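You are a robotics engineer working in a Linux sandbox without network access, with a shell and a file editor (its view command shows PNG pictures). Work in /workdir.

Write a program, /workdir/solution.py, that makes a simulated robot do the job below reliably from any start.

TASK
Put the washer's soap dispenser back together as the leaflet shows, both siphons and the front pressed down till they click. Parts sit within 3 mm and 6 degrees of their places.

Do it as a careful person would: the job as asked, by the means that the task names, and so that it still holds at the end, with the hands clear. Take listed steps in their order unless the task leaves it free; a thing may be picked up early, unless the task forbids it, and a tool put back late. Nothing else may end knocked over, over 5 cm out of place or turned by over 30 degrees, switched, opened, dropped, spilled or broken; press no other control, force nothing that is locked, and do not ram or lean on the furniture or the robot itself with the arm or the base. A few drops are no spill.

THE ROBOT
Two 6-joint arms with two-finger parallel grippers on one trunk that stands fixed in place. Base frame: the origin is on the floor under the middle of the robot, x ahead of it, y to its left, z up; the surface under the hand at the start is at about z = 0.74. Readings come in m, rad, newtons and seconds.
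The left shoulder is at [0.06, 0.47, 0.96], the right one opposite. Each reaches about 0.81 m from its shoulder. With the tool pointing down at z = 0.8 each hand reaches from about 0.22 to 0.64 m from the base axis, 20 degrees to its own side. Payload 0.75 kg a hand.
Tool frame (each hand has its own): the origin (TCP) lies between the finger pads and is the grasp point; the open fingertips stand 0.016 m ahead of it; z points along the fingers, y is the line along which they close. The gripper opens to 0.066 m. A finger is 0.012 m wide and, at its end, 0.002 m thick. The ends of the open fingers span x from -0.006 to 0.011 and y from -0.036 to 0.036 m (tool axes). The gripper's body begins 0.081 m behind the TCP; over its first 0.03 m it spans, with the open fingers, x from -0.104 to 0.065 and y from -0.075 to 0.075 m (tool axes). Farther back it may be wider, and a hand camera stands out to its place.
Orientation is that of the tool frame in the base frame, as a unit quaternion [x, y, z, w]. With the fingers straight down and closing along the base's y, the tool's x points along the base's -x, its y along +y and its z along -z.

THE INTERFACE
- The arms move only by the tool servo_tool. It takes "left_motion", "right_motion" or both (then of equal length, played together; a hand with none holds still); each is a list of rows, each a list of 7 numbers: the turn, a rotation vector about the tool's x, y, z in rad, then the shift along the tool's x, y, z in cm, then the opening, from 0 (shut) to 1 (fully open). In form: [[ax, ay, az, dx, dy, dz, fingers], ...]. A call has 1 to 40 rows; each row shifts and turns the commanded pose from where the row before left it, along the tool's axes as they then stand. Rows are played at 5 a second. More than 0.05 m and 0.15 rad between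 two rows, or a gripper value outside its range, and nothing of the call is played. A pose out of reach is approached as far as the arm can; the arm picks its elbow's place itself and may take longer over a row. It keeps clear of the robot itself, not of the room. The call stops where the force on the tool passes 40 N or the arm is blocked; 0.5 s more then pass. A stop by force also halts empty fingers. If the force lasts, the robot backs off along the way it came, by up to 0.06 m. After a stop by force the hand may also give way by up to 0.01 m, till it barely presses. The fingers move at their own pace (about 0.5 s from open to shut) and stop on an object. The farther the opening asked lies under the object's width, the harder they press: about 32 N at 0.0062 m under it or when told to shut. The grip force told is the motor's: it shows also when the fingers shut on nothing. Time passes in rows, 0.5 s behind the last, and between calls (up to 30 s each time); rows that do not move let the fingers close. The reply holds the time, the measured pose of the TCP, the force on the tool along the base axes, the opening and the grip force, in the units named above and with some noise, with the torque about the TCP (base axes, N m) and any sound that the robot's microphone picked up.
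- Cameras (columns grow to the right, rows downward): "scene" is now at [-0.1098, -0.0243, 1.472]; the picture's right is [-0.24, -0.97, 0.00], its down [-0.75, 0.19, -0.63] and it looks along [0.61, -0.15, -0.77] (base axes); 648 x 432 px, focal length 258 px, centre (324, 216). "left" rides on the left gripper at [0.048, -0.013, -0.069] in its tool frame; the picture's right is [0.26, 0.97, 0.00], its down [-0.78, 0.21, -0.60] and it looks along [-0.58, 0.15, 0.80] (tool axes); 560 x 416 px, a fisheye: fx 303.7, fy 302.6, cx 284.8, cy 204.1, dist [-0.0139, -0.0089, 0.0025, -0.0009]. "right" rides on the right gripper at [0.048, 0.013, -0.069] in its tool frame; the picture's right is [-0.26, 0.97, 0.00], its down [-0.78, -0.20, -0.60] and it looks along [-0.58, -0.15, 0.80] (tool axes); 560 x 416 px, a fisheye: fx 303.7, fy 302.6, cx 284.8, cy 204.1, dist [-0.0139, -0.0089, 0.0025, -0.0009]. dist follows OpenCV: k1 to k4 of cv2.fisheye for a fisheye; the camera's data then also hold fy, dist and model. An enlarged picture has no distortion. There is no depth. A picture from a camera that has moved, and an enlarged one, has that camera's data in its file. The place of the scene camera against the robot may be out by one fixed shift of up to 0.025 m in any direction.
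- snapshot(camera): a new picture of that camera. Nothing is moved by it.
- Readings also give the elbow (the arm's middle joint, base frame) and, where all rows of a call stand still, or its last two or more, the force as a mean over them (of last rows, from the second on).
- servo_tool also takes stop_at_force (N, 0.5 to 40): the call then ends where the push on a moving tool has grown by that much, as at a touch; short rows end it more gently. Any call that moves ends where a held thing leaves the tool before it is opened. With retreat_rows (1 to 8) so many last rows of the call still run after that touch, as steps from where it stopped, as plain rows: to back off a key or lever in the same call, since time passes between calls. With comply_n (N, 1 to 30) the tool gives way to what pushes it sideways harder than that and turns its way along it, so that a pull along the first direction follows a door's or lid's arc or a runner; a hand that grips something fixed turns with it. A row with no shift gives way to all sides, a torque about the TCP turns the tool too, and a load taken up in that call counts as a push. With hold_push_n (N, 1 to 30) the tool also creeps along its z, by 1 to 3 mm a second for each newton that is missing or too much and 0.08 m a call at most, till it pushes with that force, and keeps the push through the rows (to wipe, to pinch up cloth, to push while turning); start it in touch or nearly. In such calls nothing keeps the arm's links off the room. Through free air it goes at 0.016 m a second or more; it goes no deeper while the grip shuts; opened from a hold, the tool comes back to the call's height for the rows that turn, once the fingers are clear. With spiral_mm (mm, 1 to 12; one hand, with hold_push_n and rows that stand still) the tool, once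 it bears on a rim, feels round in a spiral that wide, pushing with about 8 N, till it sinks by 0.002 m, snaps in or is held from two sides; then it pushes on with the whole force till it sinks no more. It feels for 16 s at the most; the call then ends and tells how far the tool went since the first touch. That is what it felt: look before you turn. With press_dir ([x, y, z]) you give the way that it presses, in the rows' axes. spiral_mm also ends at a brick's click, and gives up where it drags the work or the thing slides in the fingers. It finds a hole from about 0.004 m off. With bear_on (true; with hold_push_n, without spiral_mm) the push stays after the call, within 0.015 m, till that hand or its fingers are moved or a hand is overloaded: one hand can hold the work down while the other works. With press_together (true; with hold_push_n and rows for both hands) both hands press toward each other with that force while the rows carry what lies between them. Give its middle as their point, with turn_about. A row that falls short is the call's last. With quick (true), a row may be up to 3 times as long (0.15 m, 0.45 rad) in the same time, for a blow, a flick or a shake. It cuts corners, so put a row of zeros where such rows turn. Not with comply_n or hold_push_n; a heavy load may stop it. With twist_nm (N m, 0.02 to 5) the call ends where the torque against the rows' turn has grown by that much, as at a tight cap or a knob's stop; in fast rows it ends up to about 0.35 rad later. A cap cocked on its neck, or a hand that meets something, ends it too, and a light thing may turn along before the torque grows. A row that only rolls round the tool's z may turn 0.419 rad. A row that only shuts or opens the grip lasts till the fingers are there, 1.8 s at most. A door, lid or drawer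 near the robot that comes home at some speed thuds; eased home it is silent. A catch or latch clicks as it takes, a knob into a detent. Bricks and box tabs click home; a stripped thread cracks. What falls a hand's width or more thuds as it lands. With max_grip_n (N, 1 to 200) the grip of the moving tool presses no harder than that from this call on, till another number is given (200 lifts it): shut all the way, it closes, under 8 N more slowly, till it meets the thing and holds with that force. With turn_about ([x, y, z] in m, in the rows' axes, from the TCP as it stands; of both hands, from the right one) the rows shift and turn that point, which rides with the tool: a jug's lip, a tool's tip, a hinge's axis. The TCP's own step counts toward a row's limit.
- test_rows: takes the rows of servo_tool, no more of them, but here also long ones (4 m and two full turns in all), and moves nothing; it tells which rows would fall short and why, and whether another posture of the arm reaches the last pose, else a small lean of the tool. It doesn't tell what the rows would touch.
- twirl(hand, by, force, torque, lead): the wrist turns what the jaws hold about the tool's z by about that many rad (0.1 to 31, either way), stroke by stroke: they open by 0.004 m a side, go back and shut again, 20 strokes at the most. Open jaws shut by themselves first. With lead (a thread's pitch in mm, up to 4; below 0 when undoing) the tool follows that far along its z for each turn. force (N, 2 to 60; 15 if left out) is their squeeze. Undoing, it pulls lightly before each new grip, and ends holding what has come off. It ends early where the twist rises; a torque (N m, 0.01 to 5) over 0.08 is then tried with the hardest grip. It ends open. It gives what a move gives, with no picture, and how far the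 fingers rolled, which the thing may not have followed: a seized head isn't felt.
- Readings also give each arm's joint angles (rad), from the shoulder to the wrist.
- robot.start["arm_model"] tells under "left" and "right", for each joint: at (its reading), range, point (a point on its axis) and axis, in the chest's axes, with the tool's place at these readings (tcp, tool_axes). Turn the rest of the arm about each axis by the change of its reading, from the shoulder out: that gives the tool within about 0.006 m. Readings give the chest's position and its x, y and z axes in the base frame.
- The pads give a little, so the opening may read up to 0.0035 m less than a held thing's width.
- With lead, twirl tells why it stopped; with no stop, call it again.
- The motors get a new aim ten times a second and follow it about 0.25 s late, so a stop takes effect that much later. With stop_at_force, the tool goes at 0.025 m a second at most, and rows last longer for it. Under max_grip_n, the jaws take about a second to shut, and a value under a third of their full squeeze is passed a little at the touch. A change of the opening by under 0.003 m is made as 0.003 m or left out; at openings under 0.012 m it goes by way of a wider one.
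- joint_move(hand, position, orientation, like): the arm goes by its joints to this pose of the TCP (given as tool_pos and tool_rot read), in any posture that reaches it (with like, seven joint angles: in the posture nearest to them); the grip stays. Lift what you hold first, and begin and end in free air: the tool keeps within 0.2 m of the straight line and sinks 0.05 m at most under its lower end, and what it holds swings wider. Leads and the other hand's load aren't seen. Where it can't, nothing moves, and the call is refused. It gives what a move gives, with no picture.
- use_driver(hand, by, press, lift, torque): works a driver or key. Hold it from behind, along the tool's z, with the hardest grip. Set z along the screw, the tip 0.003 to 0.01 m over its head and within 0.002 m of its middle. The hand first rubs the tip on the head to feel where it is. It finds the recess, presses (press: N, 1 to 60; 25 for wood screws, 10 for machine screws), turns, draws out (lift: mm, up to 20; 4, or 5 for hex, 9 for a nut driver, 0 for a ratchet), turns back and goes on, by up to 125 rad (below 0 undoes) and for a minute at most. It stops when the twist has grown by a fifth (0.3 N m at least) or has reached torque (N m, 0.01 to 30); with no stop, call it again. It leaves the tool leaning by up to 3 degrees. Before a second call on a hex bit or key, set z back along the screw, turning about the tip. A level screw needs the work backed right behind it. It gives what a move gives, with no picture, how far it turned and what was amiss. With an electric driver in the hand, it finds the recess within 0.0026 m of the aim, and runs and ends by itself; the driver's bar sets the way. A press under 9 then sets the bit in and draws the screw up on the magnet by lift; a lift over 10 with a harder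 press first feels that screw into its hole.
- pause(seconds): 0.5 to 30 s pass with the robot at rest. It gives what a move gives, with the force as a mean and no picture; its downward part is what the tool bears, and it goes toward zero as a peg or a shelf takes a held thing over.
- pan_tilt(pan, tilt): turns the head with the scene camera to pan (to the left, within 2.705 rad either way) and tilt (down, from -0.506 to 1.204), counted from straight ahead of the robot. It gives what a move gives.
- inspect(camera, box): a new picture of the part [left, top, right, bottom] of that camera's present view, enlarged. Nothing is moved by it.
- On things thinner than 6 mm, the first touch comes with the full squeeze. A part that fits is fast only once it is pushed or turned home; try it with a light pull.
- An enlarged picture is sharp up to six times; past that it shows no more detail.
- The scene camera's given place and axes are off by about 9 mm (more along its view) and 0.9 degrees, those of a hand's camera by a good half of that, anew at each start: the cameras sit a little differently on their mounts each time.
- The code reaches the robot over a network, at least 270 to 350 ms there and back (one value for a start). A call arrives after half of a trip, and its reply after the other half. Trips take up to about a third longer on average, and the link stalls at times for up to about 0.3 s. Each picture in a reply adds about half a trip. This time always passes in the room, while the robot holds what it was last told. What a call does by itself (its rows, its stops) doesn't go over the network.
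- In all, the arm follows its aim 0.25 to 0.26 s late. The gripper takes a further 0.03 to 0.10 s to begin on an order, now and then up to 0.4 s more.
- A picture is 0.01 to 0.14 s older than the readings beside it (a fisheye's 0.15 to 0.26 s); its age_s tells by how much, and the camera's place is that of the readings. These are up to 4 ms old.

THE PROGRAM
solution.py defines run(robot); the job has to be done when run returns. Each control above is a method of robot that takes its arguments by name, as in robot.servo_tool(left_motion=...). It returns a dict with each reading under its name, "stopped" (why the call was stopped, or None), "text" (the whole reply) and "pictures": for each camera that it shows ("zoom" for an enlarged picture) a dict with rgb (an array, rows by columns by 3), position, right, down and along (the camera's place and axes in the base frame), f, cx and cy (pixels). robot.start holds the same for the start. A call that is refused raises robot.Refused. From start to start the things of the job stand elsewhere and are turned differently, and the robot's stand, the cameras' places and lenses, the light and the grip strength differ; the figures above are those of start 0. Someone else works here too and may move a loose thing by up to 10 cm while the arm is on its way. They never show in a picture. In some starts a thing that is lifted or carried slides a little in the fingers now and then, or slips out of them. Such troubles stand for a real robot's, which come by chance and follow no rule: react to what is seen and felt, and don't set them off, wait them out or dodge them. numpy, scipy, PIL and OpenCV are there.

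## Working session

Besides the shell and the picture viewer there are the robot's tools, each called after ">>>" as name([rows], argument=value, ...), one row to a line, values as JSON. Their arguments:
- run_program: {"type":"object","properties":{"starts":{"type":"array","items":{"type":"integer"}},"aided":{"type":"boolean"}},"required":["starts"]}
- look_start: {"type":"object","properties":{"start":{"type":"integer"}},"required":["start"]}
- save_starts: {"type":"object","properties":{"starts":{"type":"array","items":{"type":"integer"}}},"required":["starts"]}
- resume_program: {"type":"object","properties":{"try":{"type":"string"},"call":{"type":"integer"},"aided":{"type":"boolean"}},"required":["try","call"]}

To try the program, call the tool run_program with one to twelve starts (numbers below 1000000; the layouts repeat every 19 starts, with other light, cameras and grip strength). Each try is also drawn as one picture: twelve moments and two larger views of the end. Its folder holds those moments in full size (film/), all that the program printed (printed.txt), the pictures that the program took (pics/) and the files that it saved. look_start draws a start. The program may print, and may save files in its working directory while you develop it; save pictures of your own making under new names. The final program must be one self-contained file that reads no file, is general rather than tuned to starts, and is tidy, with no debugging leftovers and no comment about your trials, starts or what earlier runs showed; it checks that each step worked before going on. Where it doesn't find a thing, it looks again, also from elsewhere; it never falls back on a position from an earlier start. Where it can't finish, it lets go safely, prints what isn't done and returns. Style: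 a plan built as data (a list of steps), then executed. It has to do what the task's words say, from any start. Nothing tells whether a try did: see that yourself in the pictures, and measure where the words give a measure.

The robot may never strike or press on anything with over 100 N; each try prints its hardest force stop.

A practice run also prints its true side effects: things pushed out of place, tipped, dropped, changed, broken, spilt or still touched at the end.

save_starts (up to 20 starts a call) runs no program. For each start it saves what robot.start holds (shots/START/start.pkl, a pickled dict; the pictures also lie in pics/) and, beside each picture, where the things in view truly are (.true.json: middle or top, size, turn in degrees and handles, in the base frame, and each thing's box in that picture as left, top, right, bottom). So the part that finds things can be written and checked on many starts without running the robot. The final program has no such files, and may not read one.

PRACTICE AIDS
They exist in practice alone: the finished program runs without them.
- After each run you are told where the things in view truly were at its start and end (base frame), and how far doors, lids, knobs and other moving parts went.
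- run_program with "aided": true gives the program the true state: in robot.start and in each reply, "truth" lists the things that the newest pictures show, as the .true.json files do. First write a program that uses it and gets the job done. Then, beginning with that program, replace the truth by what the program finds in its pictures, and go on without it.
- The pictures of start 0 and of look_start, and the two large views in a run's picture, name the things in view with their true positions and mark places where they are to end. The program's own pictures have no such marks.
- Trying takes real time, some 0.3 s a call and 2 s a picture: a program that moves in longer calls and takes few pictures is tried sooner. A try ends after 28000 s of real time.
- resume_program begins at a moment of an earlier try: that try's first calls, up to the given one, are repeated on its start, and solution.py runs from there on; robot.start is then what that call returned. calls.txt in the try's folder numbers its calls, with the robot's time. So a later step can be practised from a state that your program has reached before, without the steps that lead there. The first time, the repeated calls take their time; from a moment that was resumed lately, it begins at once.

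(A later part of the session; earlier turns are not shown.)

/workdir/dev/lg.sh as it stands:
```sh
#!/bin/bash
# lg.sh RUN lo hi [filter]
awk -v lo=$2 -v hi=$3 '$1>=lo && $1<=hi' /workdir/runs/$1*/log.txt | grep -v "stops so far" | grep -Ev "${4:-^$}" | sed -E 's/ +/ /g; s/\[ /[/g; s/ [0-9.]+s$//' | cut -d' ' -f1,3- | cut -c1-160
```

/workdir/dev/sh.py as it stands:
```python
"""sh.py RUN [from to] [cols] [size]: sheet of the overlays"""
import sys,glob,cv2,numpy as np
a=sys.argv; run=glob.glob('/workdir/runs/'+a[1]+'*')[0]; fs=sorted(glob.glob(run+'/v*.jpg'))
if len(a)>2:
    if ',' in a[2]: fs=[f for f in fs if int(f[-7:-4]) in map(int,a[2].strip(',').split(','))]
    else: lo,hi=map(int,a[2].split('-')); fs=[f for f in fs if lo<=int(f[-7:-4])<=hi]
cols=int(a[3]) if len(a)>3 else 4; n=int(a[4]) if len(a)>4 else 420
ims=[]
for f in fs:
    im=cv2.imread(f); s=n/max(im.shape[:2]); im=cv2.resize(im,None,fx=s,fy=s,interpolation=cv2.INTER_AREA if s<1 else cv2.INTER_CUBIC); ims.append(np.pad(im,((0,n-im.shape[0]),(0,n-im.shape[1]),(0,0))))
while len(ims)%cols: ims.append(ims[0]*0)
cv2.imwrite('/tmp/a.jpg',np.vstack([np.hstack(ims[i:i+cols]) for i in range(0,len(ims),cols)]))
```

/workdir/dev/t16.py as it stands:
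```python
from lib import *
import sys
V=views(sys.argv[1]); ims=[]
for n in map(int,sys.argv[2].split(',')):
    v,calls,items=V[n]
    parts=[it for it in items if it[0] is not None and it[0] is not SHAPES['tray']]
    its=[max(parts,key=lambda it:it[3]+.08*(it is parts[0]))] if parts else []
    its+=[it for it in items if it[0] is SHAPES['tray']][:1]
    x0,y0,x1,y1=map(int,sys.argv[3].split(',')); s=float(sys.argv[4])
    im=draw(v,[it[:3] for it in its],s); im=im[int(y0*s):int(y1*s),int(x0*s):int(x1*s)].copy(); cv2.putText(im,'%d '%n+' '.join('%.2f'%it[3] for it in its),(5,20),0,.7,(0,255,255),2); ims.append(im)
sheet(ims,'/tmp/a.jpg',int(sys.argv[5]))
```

```bash
cd /workdir; python3 dev/sm.py 025 | cut -c1-220; ls runs/025_start12
```

```text
# 025_start10 246   623
     6 survey t0.81 p0.72 | 
     8 bring_tr t0.60 | 
    29 insert p0.82 h0.80 t0.82 | z49 @ 46 something is under the right hand
    49 insert h0.80 t0.73 p0.77 | z49 L6(-0.3,-0.2) s3 s0 s2 s-0 press4 [-1 0 -1 -0 -0 0]
    68 bleach s p0.70 h0.73 t0.67 | z48 L7(0.4,0.7) s0 s-0 s0 click20 [0 -0 -0 -0 0 -1]
   106 softener p0.74 h0.77 t0.70 | z47 L7(0.3,0.8) s-0 s0 s-0 click18 [1 -1 -1 -1 -2 -0]
   147 bring_tr t0.63 p0.50 h0.84 | z55 L14(-0.3,0.4) s1 s-1 s-0 s-1 press4 [0 -1 -1 -0 -0 -0]
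   205 front p0.82 h0.61 t0.69 | z64 L5(3.7,0.7) s-0 s2 s-3 s-3 s0 s1 s-1 s-4 click18 [-2 1 2 -0 1 0]
# 025_start11 225   570
     6 survey t0.83 p0.61 | 
     8 bring_tr t0.37 | @ 17 the left hand has not got round the tray
    19 bring_tr t0.36 | 
    40 insert p0.73 h0.75 t0.68 | z48 L5(0.7,-0.2) s1 s-1 s0 s-0 press4 [-2 2 -1 1 -1 0]
    70 bleach s p0.69 h0.70 t0.67 | z49 L6(-0.4,0.3) s-1 s-1 s-0 click16 [1 -1 -1 -1 -0 -0]
   105 softener p0.67 h0.73 t0.66 | z49 L8(0.2,-0.6) s0 s-1 s1 click20 [1 -1 -1 -1 -0 -1]
   147 divider p0.60 h0.41 t0.61 | z56 L7(0.2,0.4) s-0 s1 s1 s0 press4 [-1 -0 -1 -0 1 0]
   181 front p0.76 h0.78 t0.71 | z66 L5(5.,-0.6) s-0 s1 s0 s1 s0 s1 s1 s-1 click18 [-2 0 0 -0 0 0]
# 025_start12 313   753
     6 survey t0.85 p0.70 | 
     8 bring_tr t0.57 | 
    27 insert p0.62 h0.75 t0.19 | @ 44 the tray is not where it was
    44 recover t0.79 | 
    47 bring_tr t0.57 h0.75 p0.73 | z50 L7(1.2,-0.2) s-0 s0 s-1 s-2 press4 [-0 4 -1 1 -1 2] @ 84 the insert is not in its seat
    85 insert p0.65 h0.67 t0.57 | z48 L4(0.7,-0.7) s0 s1 s0 s-1 press4 [-0 1 -0 0 -1 0]
   115 bleach s p0.73 h0.64 t0.62 | z48 L5(0.6,0.) s1 s0 s0 click20 [1 0 -1 0 -1 -0]
   151 softener p0.71 h0.66 t0.63 | z48 L12(2.2,0.3) s-0 s0 s-0 click16 [2 -0 -1 -1 -2 -0]
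   196 divider p0.70 h0.73 t0.61 | z55 L6(1.,0.3) s-2 s-1 s-1 s1 press4 [-0 0 -1 -0 0 0]
   226 front p0.75 | @242 the right hand has not got round the front
   244 front p0.67 h0.66 t0.62 | z66 L9(12.5,-0.9) s-0 s-0 s-1 s1 s0 s1 s-1 s-1 press8 [-7 18 3 1 0 -0] @294 the front is not in its seat
   295 front p0.68 | @312 > right hand out of reach, approached as far as th @313 the right hand has not got round the front
# 025_start5 257   618
     6 survey t0.82 p0.72 | 
     8 bring_tr t0.50 | 
    29 insert p0.73 h0.77 t0.69 | z49 L13(-0.1,0.1) s1 s0 s-0 s-0 press4 [-0 -0 -0 -0 0 -0]
    67 bleach s p0.74 h0.67 t0.67 | z49 L9(-0.6,0.3) s-0 s0 s-0 click18 [1 -0 -1 -0 -1 -0]
   108 softener p0.74 h0.74 t0.65 | z48 L8(0.,-0.9) s0 s2 s0 click18 [1 -1 -1 -1 -2 0]
   148 divider p0.62 h0.54 t0.64 | z55 L12(0.6,0.3) s-2 s-1 s-1 s-2 press4 [0 -0 -2 -1 0 -0]
   188 front p0.75 h0.67 t0.60 | z65 z63 L7(3.1,-0.8) s0 s-0 s-4 s-4 s-4 s-4 s-5 s-4 s-4 s-4 s-4 s-4 s-4 s-4 s-3 s-3 s1 L6(4.,-0.4) s-1 s-2 s1 s2 s1 s2 s-0 s-2 click18 [-2 0 1 -1 1 1]
# 025_start8 207   520
     6 survey t0.81 p0.70 | 
     8 bring_tr t0.55 | 
    28 insert p0.74 h0.75 t0.63 | z49 L8(-0.2,-0.4) s2 s3 s0 s0 press4 [-1 2 -0 0 0 1]
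    63 bleach s p0.64 h0.68 t0.64 | z48 L6(-0.1,0.8) s0 s-0 s1 click22 [1 -1 -1 -1 -1 -0]
   105 softener p0.73 h0.69 t0.66 | z48 L6(-0.7,-0.2) s1 s2 s0 click16 [1 -1 -1 -1 -1 -0]
   143 divider p0.61 h0.69 t0.60 | z55 L5(-0.7,0.2) s0 s2 s-0 s0 press4 [0 -1 -1 -0 0 0]
   177 front p0.58 | @185 row 11 (right hand): the force on the tool passed 
   187 front p0.56 | @195 row 10 (right hand): the force on the tool passed 
   197 front p0.46 | @207 row 9 (right hand): the force on the tool passed i
# 025_start9 215   555
     6 survey t0.85 p0.70 | 
     8 bring_tr t0.53 | 
    28 insert p0.74 h0.71 t0.53 | z49 L8(-0.6,-0.1) s-1 s0 s0 s-1 press4 [1 1 -1 -0 -1 -1]
    61 bleach s p0.65 h0.64 t0.56 | z49 L9(0.2,-0.1) s-1 s-1 s-0 click16 [1 -1 -2 -1 -1 -0]
    99 softener p0.65 h0.66 t0.57 | z49 L7(0.1,0.4) s-1 s-1 s-0 click16 [1 -1 -1 -1 -1 -0]
   137 divider p0.59 h0.49 t0.47 | z55 L8(-0.6,0.4) s-0 s1 s-0 s0 press4 [-0 -0 -2 -1 0 -1]
   169 front p0.76 h0.62 t0.46 | z65 L9(4.6,-0.8) s-0 s1 s-1 s0 s0 s-0 s1 s-2 click16 [-2 -0 -0 -0 1 -0]
calls.txt
film
film.png
joints.pkl
log.txt
pics
printed.txt
solution.py
start.pkl
state002.pkl
state006.pkl
state008.pkl
state027.pkl
state044.pkl
state047.pkl
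state084.pkl
state085.pkl
state115.pkl
state151.pkl
state196.pkl
state226.pkl
state242.pkl
state244.pkl
state294.pkl
state295.pkl
v005.jpg
v006.jpg
v007.jpg
v008.jpg
v010.jpg
v015.jpg
v017.jpg
v027.jpg
v030.jpg
v034.jpg
v036.jpg
v038.jpg
v040.jpg
v044.jpg
v047.jpg
v049.jpg
v052.jpg
v054.jpg
v064.jpg
v066.jpg
v069.jpg
v074.jpg
v083.jpg
v084.jpg
v088.jpg
v094.jpg
v096.jpg
v100.jpg
v103.jpg
v105.jpg
v114.jpg
v115.jpg
v118.jpg
v122.jpg
v124.jpg
v128.jpg
v132.jpg
v134.jpg
v150.jpg
v151.jpg
v154.jpg
v160.jpg
v162.jpg
v164.jpg
v168.jpg
v171.jpg
v176.jpg
v179.jpg
v181.jpg
v195.jpg
v196.jpg
v199.jpg
v203.jpg
v205.jpg
v209.jpg
v213.jpg
v216.jpg
v225.jpg
v226.jpg
v229.jpg
v233.jpg
v236.jpg
v238.jpg
v240.jpg
v242.jpg
v247.jpg
v251.jpg
v254.jpg
v256.jpg
v262.jpg
v264.jpg
v268.jpg
v272.jpg
v274.jpg
v276.jpg
v278.jpg
v293.jpg
v294.jpg
v298.jpg
v302.jpg
v305.jpg
v309.jpg
v311.jpg
v313.jpg
views.pkl
```

```bash
cd /workdir; dev/lg.sh 025_start12 226 313 '_bear'; python3 dev/sh.py 025_start12 229,233,240,242,247,256,262,264,268,278,293,294 4 420
```

```text
226 find divider q0.73 n117 (367.7 47.3 739.2) yaw -177.6 tilt 0.4 d [-3.4 -0.2 0.2] mm [0. -0.3 0. ] deg
226 off_seat divider [-0.4 0.1 -1.2] mm [-0.4 0.2 0.1] deg
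226 == put_in front
226 choose room 0.54 hold (4.0 3.5 75.0) yaw 90.0 tilt 0.0
227 grip 36.0 -> 35.9
228 move (344.9 -365.7 864.0) yaw -0.1 tilt 0.3 bend 2.19 miss [-1.9 3.9 2.3] mm [0.8 -0.3 0.3] deg
229 find front q0.82 n274 (348.8 -364.6 744.1) yaw -89.0 tilt 3.9 d [7.2 -3.4 3.5] mm [2.7 -2.3 1. ] deg
230 grip 36.0 -> 35.9
232 settle x2 bend 2.24 miss [0.1 -0.3 0.1] mm [0. -0.2 0.1] deg
233 find front q0.84 n192 (351.0 -366.8 743.7) yaw -89.2 tilt 3.9 d [2.1 -2.2 -0.5] mm [0.2 0.3 -0.2] deg
235 settle x2 bend 2.23 miss [0.3 0.5 -0.4] mm [0.2 0.1 0. ] deg
236 find front q0.79 n191 (348.0 -368.3 745.9) yaw -89.3 tilt 2.6 d [-2.9 -1.5 2.2] mm [-1.5 0.2 -0.1] deg
237 settle x1 bend 2.23 miss [-0.5 -0.3 0. ] mm [-0.1 -0.1 -0. ] deg
238 find front q0.75 n202 (357.1 -366.3 744.3) yaw -89.2 tilt 3.9 d [9.1 2. -1.6] mm [1.6 -0.2 0.2] deg
239 settle x1 bend 2.21 miss [-0.2 -0.5 -0.3] mm [-0.2 -0. 0.1] deg
240 find front q0.78 n182 (348.5 -368.2 745.6) yaw -89.3 tilt 2.3 d [-8.5 -1.9 1.3] mm [-1.5 0.6 -0.1] deg
241 shift [-0. 0. -23.2] short [-0.1 -1.3 -0. ] F [0.4 0.7 2.7]
242 find front q0.79 n119 (349.0 -370.2 744.5) yaw -89.6 tilt 2.5 d [0.5 -2. -1.1] mm [-0.3 -0.5 -0.3] deg
242 !! TROUBLE the right hand has not got round the front
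242 == recover
243 move (357.8 -373.5 864.1) yaw 1.1 tilt 3.9 bend 2.18 miss [-0.6 1. -0. ] mm [0.2 0.2 0.3] deg
244 move (420.0 -380.0 1020.0) yaw 0.0 tilt 0.0 bend 1.61 miss [-0.7 -1.8 -1.2] mm [-0.1 0.3 0. ] deg
244 == put_in front
244 choose room 0.54 hold (4.0 3.5 75.0) yaw 90.0 tilt 0.0
245 grip 36.0 -> 35.9
246 move (350.0 -376.2 864.1) yaw 0.4 tilt 2.5 bend 2.21 miss [0. -0.4 0.3] mm [0. 0.1 -0.3] deg
247 find front q0.82 n200 (349.8 -364.0 744.3) yaw -88.9 tilt 5.3 d [0.7 6.2 -0.2] mm [2.6 -1.4 0.7] deg
248 grip 36.0 -> 35.9
250 settle x2 bend 2.26 miss [0.1 -0.2 0.6] mm [0.1 -0.1 0.1] deg
251 find front q0.77 n191 (352.5 -365.2 743.1) yaw -89.0 tilt 5.7 d [2.7 -1.2 -1.1] mm [0.5 -0. -0.1] deg
253 settle x2 bend 2.26 miss [-0.4 0.1 -0. ] mm [-0.1 0.1 -0. ] deg
254 find front q0.70 n206 (362.8 -363.4 741.2) yaw -89.0 tilt 6.9 d [10.4 1.8 -2. ] mm [1.6 0.4 0. ] deg
255 settle x1 bend 2.22 miss [0.2 -0.5 -0.1] mm [0. -0. -0.] deg
256 find front q0.77 n172 (349.9 -368.5 745.5) yaw -89.3 tilt 2.7 d [-12.9 -5.1 4.3] mm [-4.2 1.3 -0.3] deg
261 settle x5 bend 2.23 miss [-0.3 -0.2 0.2] mm [-0. -0.2 -0.1] deg
262 find front q0.80 n190 (350.5 -365.7 743.4) yaw -89.1 tilt 4.7 d [0.5 2.8 -2.1] mm [1.8 -0.9 0.2] deg
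263 shift [-0. 0. -27.5] short [0. -0.2 -1. ] F [1.4 0. 2.8]
264 find front q0.82 n189 (352.1 -368.6 743.3) yaw -89.5 tilt 3.8 d [1.6 -2.8 -0.1] mm [-0.7 0.6 -0.4] deg
265 grip 0.0 -> 17.5
266 move (350.5 -374.2 926.9) yaw 1.1 tilt 2.9 bend 2.11 miss [-1.1 -0.5 -1.4] mm [-0. 0. 0.3] deg
267 move (217.0 -37.9 923.9) yaw -87.7 tilt 0.1 bend 1.45 miss [3.4 -1.3 -2.8] mm [-0.9 -1.2 -0.1] deg
268 fit front q0.83 first 0.83 d [-0. -0.3 -1.1] mm [-0.1 -0.2 0.5] deg
268 find tray q0.70 n232 (338.5 30.8 742.4) yaw -177.7 tilt 1.2 d [-10.6 11.8 6.2] mm [-0.9 0.8 0. ] deg
268 level bias [0.6 -4. 0. ]
268 see_both off seat [-12.6 66.4 101.2] mm [0.3 2. -0.6] deg pads [3.6 -1.7 65.8] mm 
269 move (207.3 26.2 922.8) yaw -87.2 tilt 0.3 bend 1.08 miss [4.4 -1.6 -5.1] mm [-1. -1.4 -0.3] deg
271 settle x2 bend 1.16 miss [0.1 0.5 0.2] mm [0.1 -0.3 -0. ] deg
272 fit front q0.81 first 0.81 d [0.6 -0. -0.2] mm [0. -0.2 -0.1] deg
272 find tray q0.62 n230 (344.4 33.3 744.5) yaw -177.7 tilt 0.5 d [3.4 -0.2 -0.7] mm [0.4 0.3 -0. ] deg
272 see_both off seat [7.8 -1.8 65.2] mm [0.7 0.5 0.1] deg pads [3.6 -0.9 65.6] mm 
273 settle x1 bend 1.20 miss [-0.5 0. 0.8] mm [0.1 -0. 0.1] deg
274 fit front q0.83 first 0.83 d [0.3 -0.1 0.1] mm [0. -0.3 -0.1] deg
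274 find tray q0.65 n211 (340.0 34.0 749.7) yaw -177.7 tilt 0.7 d [-4.4 0.7 5.2] mm [0.2 -0.1 -0. ] deg
274 see_both off seat [0.6 0.3 48.5] mm [0.4 -0.1 0.2] deg pads [3.6 -0.2 65.7] mm 
275 settle x1 bend 1.22 miss [0.3 -0.4 -0.4] mm [0.1 -0. -0.2] deg
276 fit front q0.85 first 0.85 d [0.8 0.1 -0.3] mm [-0. -0.1 -0. ] deg
276 find tray q0.65 n196 (336.4 35.2 755.8) yaw -177.7 tilt 0.5 d [-3.5 1.2 6.1] mm [-0.1 -0. -0. ] deg
276 see_both off seat [0.6 1.1 46.8] mm [-0.1 0. -0.1] deg pads [3.7 0.7 65.4] mm 
277 settle x1 bend 1.21 miss [-0.3 0.2 -0.4] mm [0. -0. 0.1] deg
278 fit front q0.66 first 0.66 d [0.9 -0.1 -0.2] mm [0. -0.9 0.1] deg
278 find tray q0.65 n196 (343.7 36.0 756.1) yaw -177.6 tilt 0.4 d [7.3 0.8 0.3] mm [-0.1 -0.2 0.1] deg
278 see_both off seat [12.5 -0.9 52.7] mm [0.8 -0.2 0. ] deg pads [3.6 2.6 65.1] mm 
278 line_up 9 calls
279 shift [-0. 0.1 -13.7] short [0.6 -0.2 -0.4] F [0.4 0.6 1.5]
280 shift [6. 0.3 -12. ] short [1.8 -0.4 -0.5] F [-1.3 0. 1.3]
281 shift [0.5 0.1 -9. ] short [1.8 -1.2 -0.7] F [-1.1 0.9 1.6]
282 shift [0.6 -2.5 -0.5] short [2.8 -1.7 0.7] F [3.2 11.1 -2.8]
283 shift [0.3 5. -0.5] short [1. -0.7 0.1] F [-3.1 -9.8 -0.9]
284 shift [0.1 -2.5 -1. ] short [1.7 -0.7 1.1] F [2.9 12.8 -3.5]
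285 shift [-0. 0.1 -8. ] short [2.1 -0.8 -0.8] F [-0.9 -0.4 0.1]
286 shift [-0. 0.1 -8. ] short [1.7 -1.5 -1.3] F [-0.8 0.3 1.5]
290 press clicked False after 4
291 grip 32.0 -> 32.4
292 move (205.1 24.9 863.9) yaw -86.8 tilt 1.1 bend 1.21 miss [-0.3 0.8 0.6] mm [0.1 0.2 0.2] deg
293 find tray q0.65 n189 (346.2 38.4 755.9) yaw -177.4 tilt 4.0 d [2.5 2.5 -0.3] mm [3.6 -0.8 0.2] deg
293 level bias [-3.3 -3.3 0. ]
294 find front q0.67 n95 (207.3 43.4 756.4) yaw -178.1 tilt 1.4 d [-0.5 10.5 -1.6] mm [1.5 0.2 -0.6] deg
294 off_seat front [-7.3 18.5 3. ] mm [1.3 0.5 -0.5] deg
294 !! TROUBLE the front is not in its seat
294 == recover
295 move (420.0 -380.0 1020.0) yaw 0.0 tilt 0.0 bend 1.62 miss [-3.2 3.8 2.2] mm [1.3 0.2 0.5] deg
295 == put_in front
295 choose room 0.48 hold (4.0 3.5 75.0) yaw 90.0 tilt 0.0
296 grip 36.0 -> 36.4
297 move (204.1 38.1 863.9) yaw -88.1 tilt 1.4 bend 1.22 miss [0.7 0.8 1.8] mm [0. -0.1 0.3] deg
298 find front q0.68 n185 (205.7 29.4 744.6) yaw -177.9 tilt 1.6 d [-1.6 -14. -11.8] mm [-0.9 1.1 0.2] deg
299 grip 36.0 -> 36.4
301 settle x2 bend 1.30 miss [-0.3 0.6 1.3] mm [0.1 -0. 0.3] deg
302 find front q0.72 n147 (205.9 36.4 742.1) yaw -177.7 tilt 2.7 d [0.1 7. -2.5] mm [-3. -0.7 0.3] deg
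304 settle x2 bend 1.18 miss [0.2 -0.2 -0.2] mm [0. 0.1 0.1] deg
305 find front q0.74 n189 (205.0 29.3 741.7) yaw -177.4 tilt 3.1 d [-0.9 -7.2 -0.4] mm [-0.2 0.5 0.2] deg
308 settle x3 bend 1.22 miss [0.4 -0.3 1.3] mm [-0.1 -0.1 -0.2] deg
309 find front q0.85 n156 (207.3 26.8 740.1) yaw -177.4 tilt 2.6 d [2.3 -2.4 -1.6] mm [0.2 -2. 0.1] deg
310 settle x1 bend 1.26 miss [-0.7 0. -0.3] mm [-0. -0.1 0.1] deg
311 find front q0.78 n189 (205.2 26.9 740.6) yaw -177.7 tilt 2.4 d [-2.1 0. 0.5] mm [0.4 1.6 -0.3] deg
312 > right hand out of reach, approached as far as the arm can: row 5 (row 5: the arm would meet the robot's body; short by 0.003 m and 0.0 rad)
312 shift [0. -0. -24.1] short [0.5 0.4 -22.2] F [-0.5 -1.4 2. ]
313 find front q0.76 n178 (205.3 27.0 740.6) yaw -177.7 tilt 2.3 d [0.1 0.2 -0. ] mm [0.1 -0. -0. ] deg
313 !! TROUBLE the right hand has not got round the front
```

View /tmp/a.jpg

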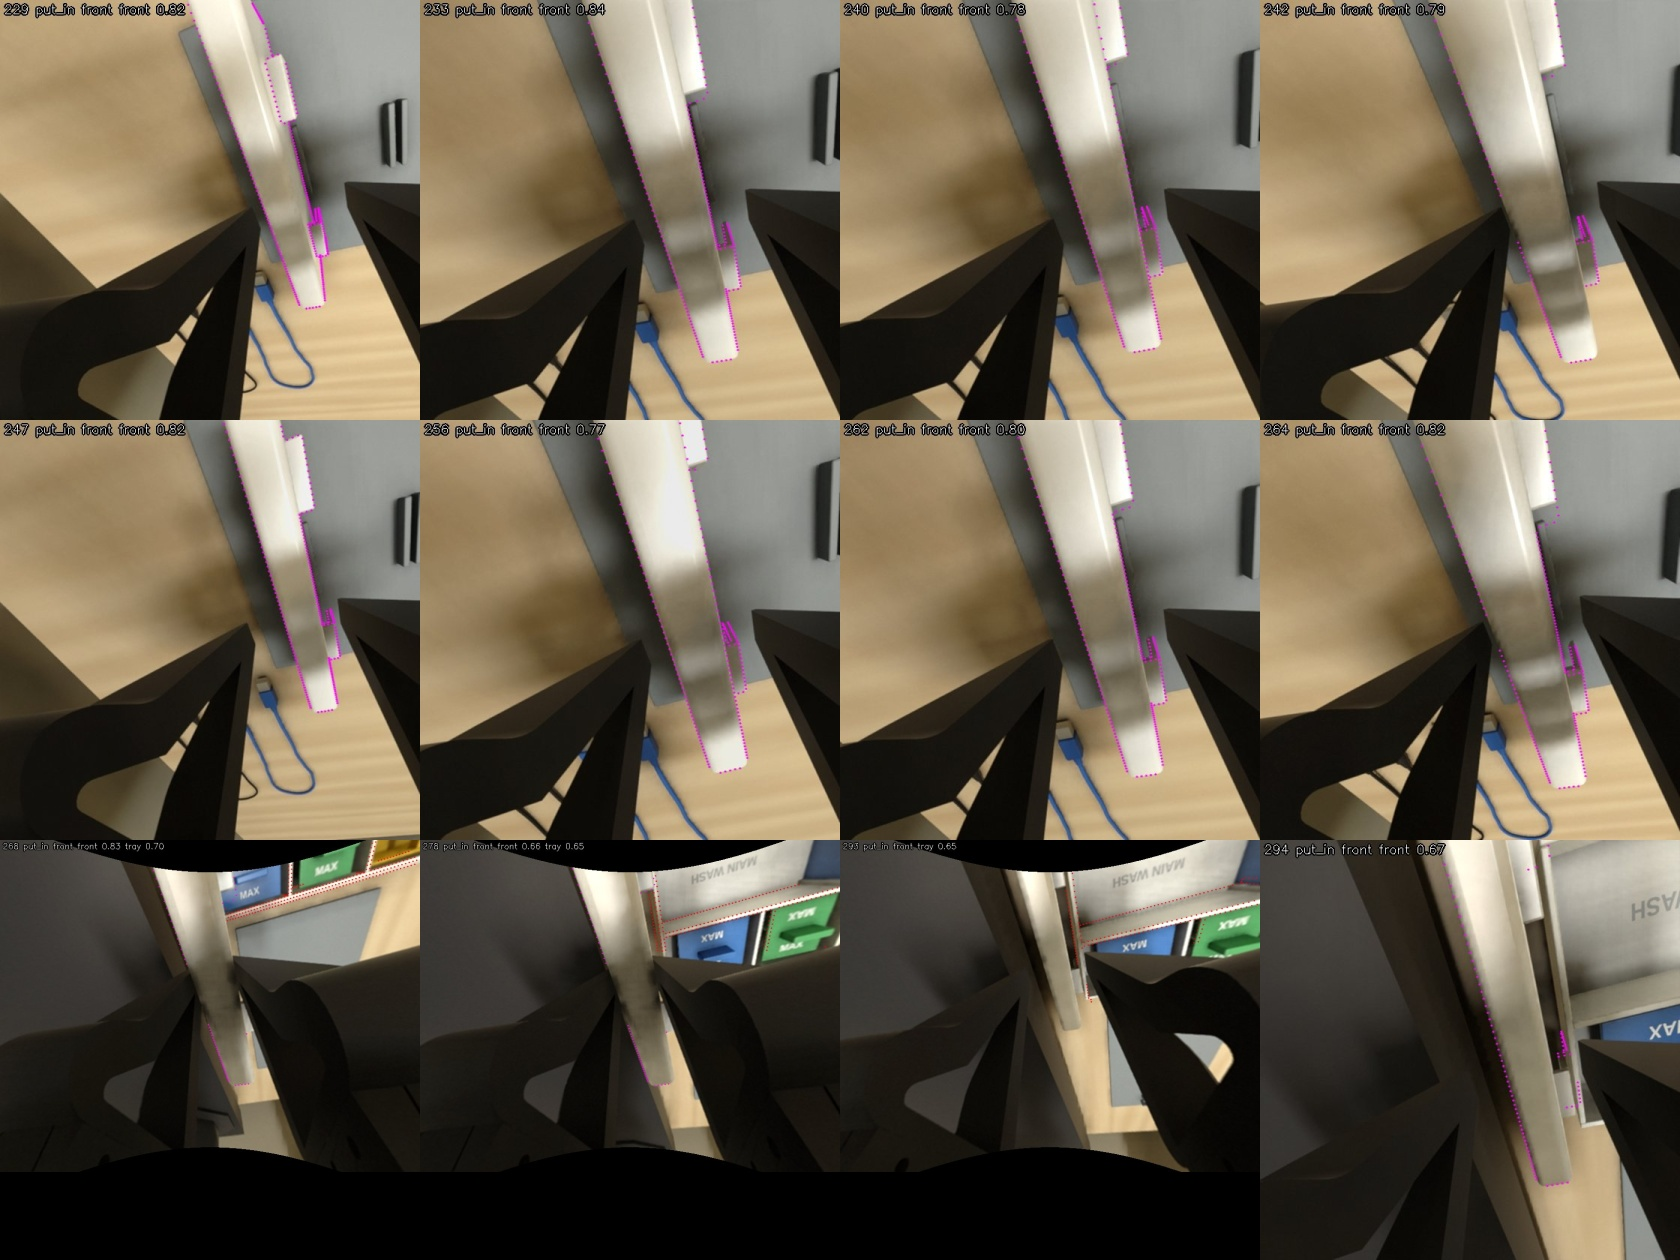

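```bash
cd /workdir/dev; python3 t16.py 025_start12 272,274,276,278 330,20,860,420 1.5 2
```

```text
(no output)
```

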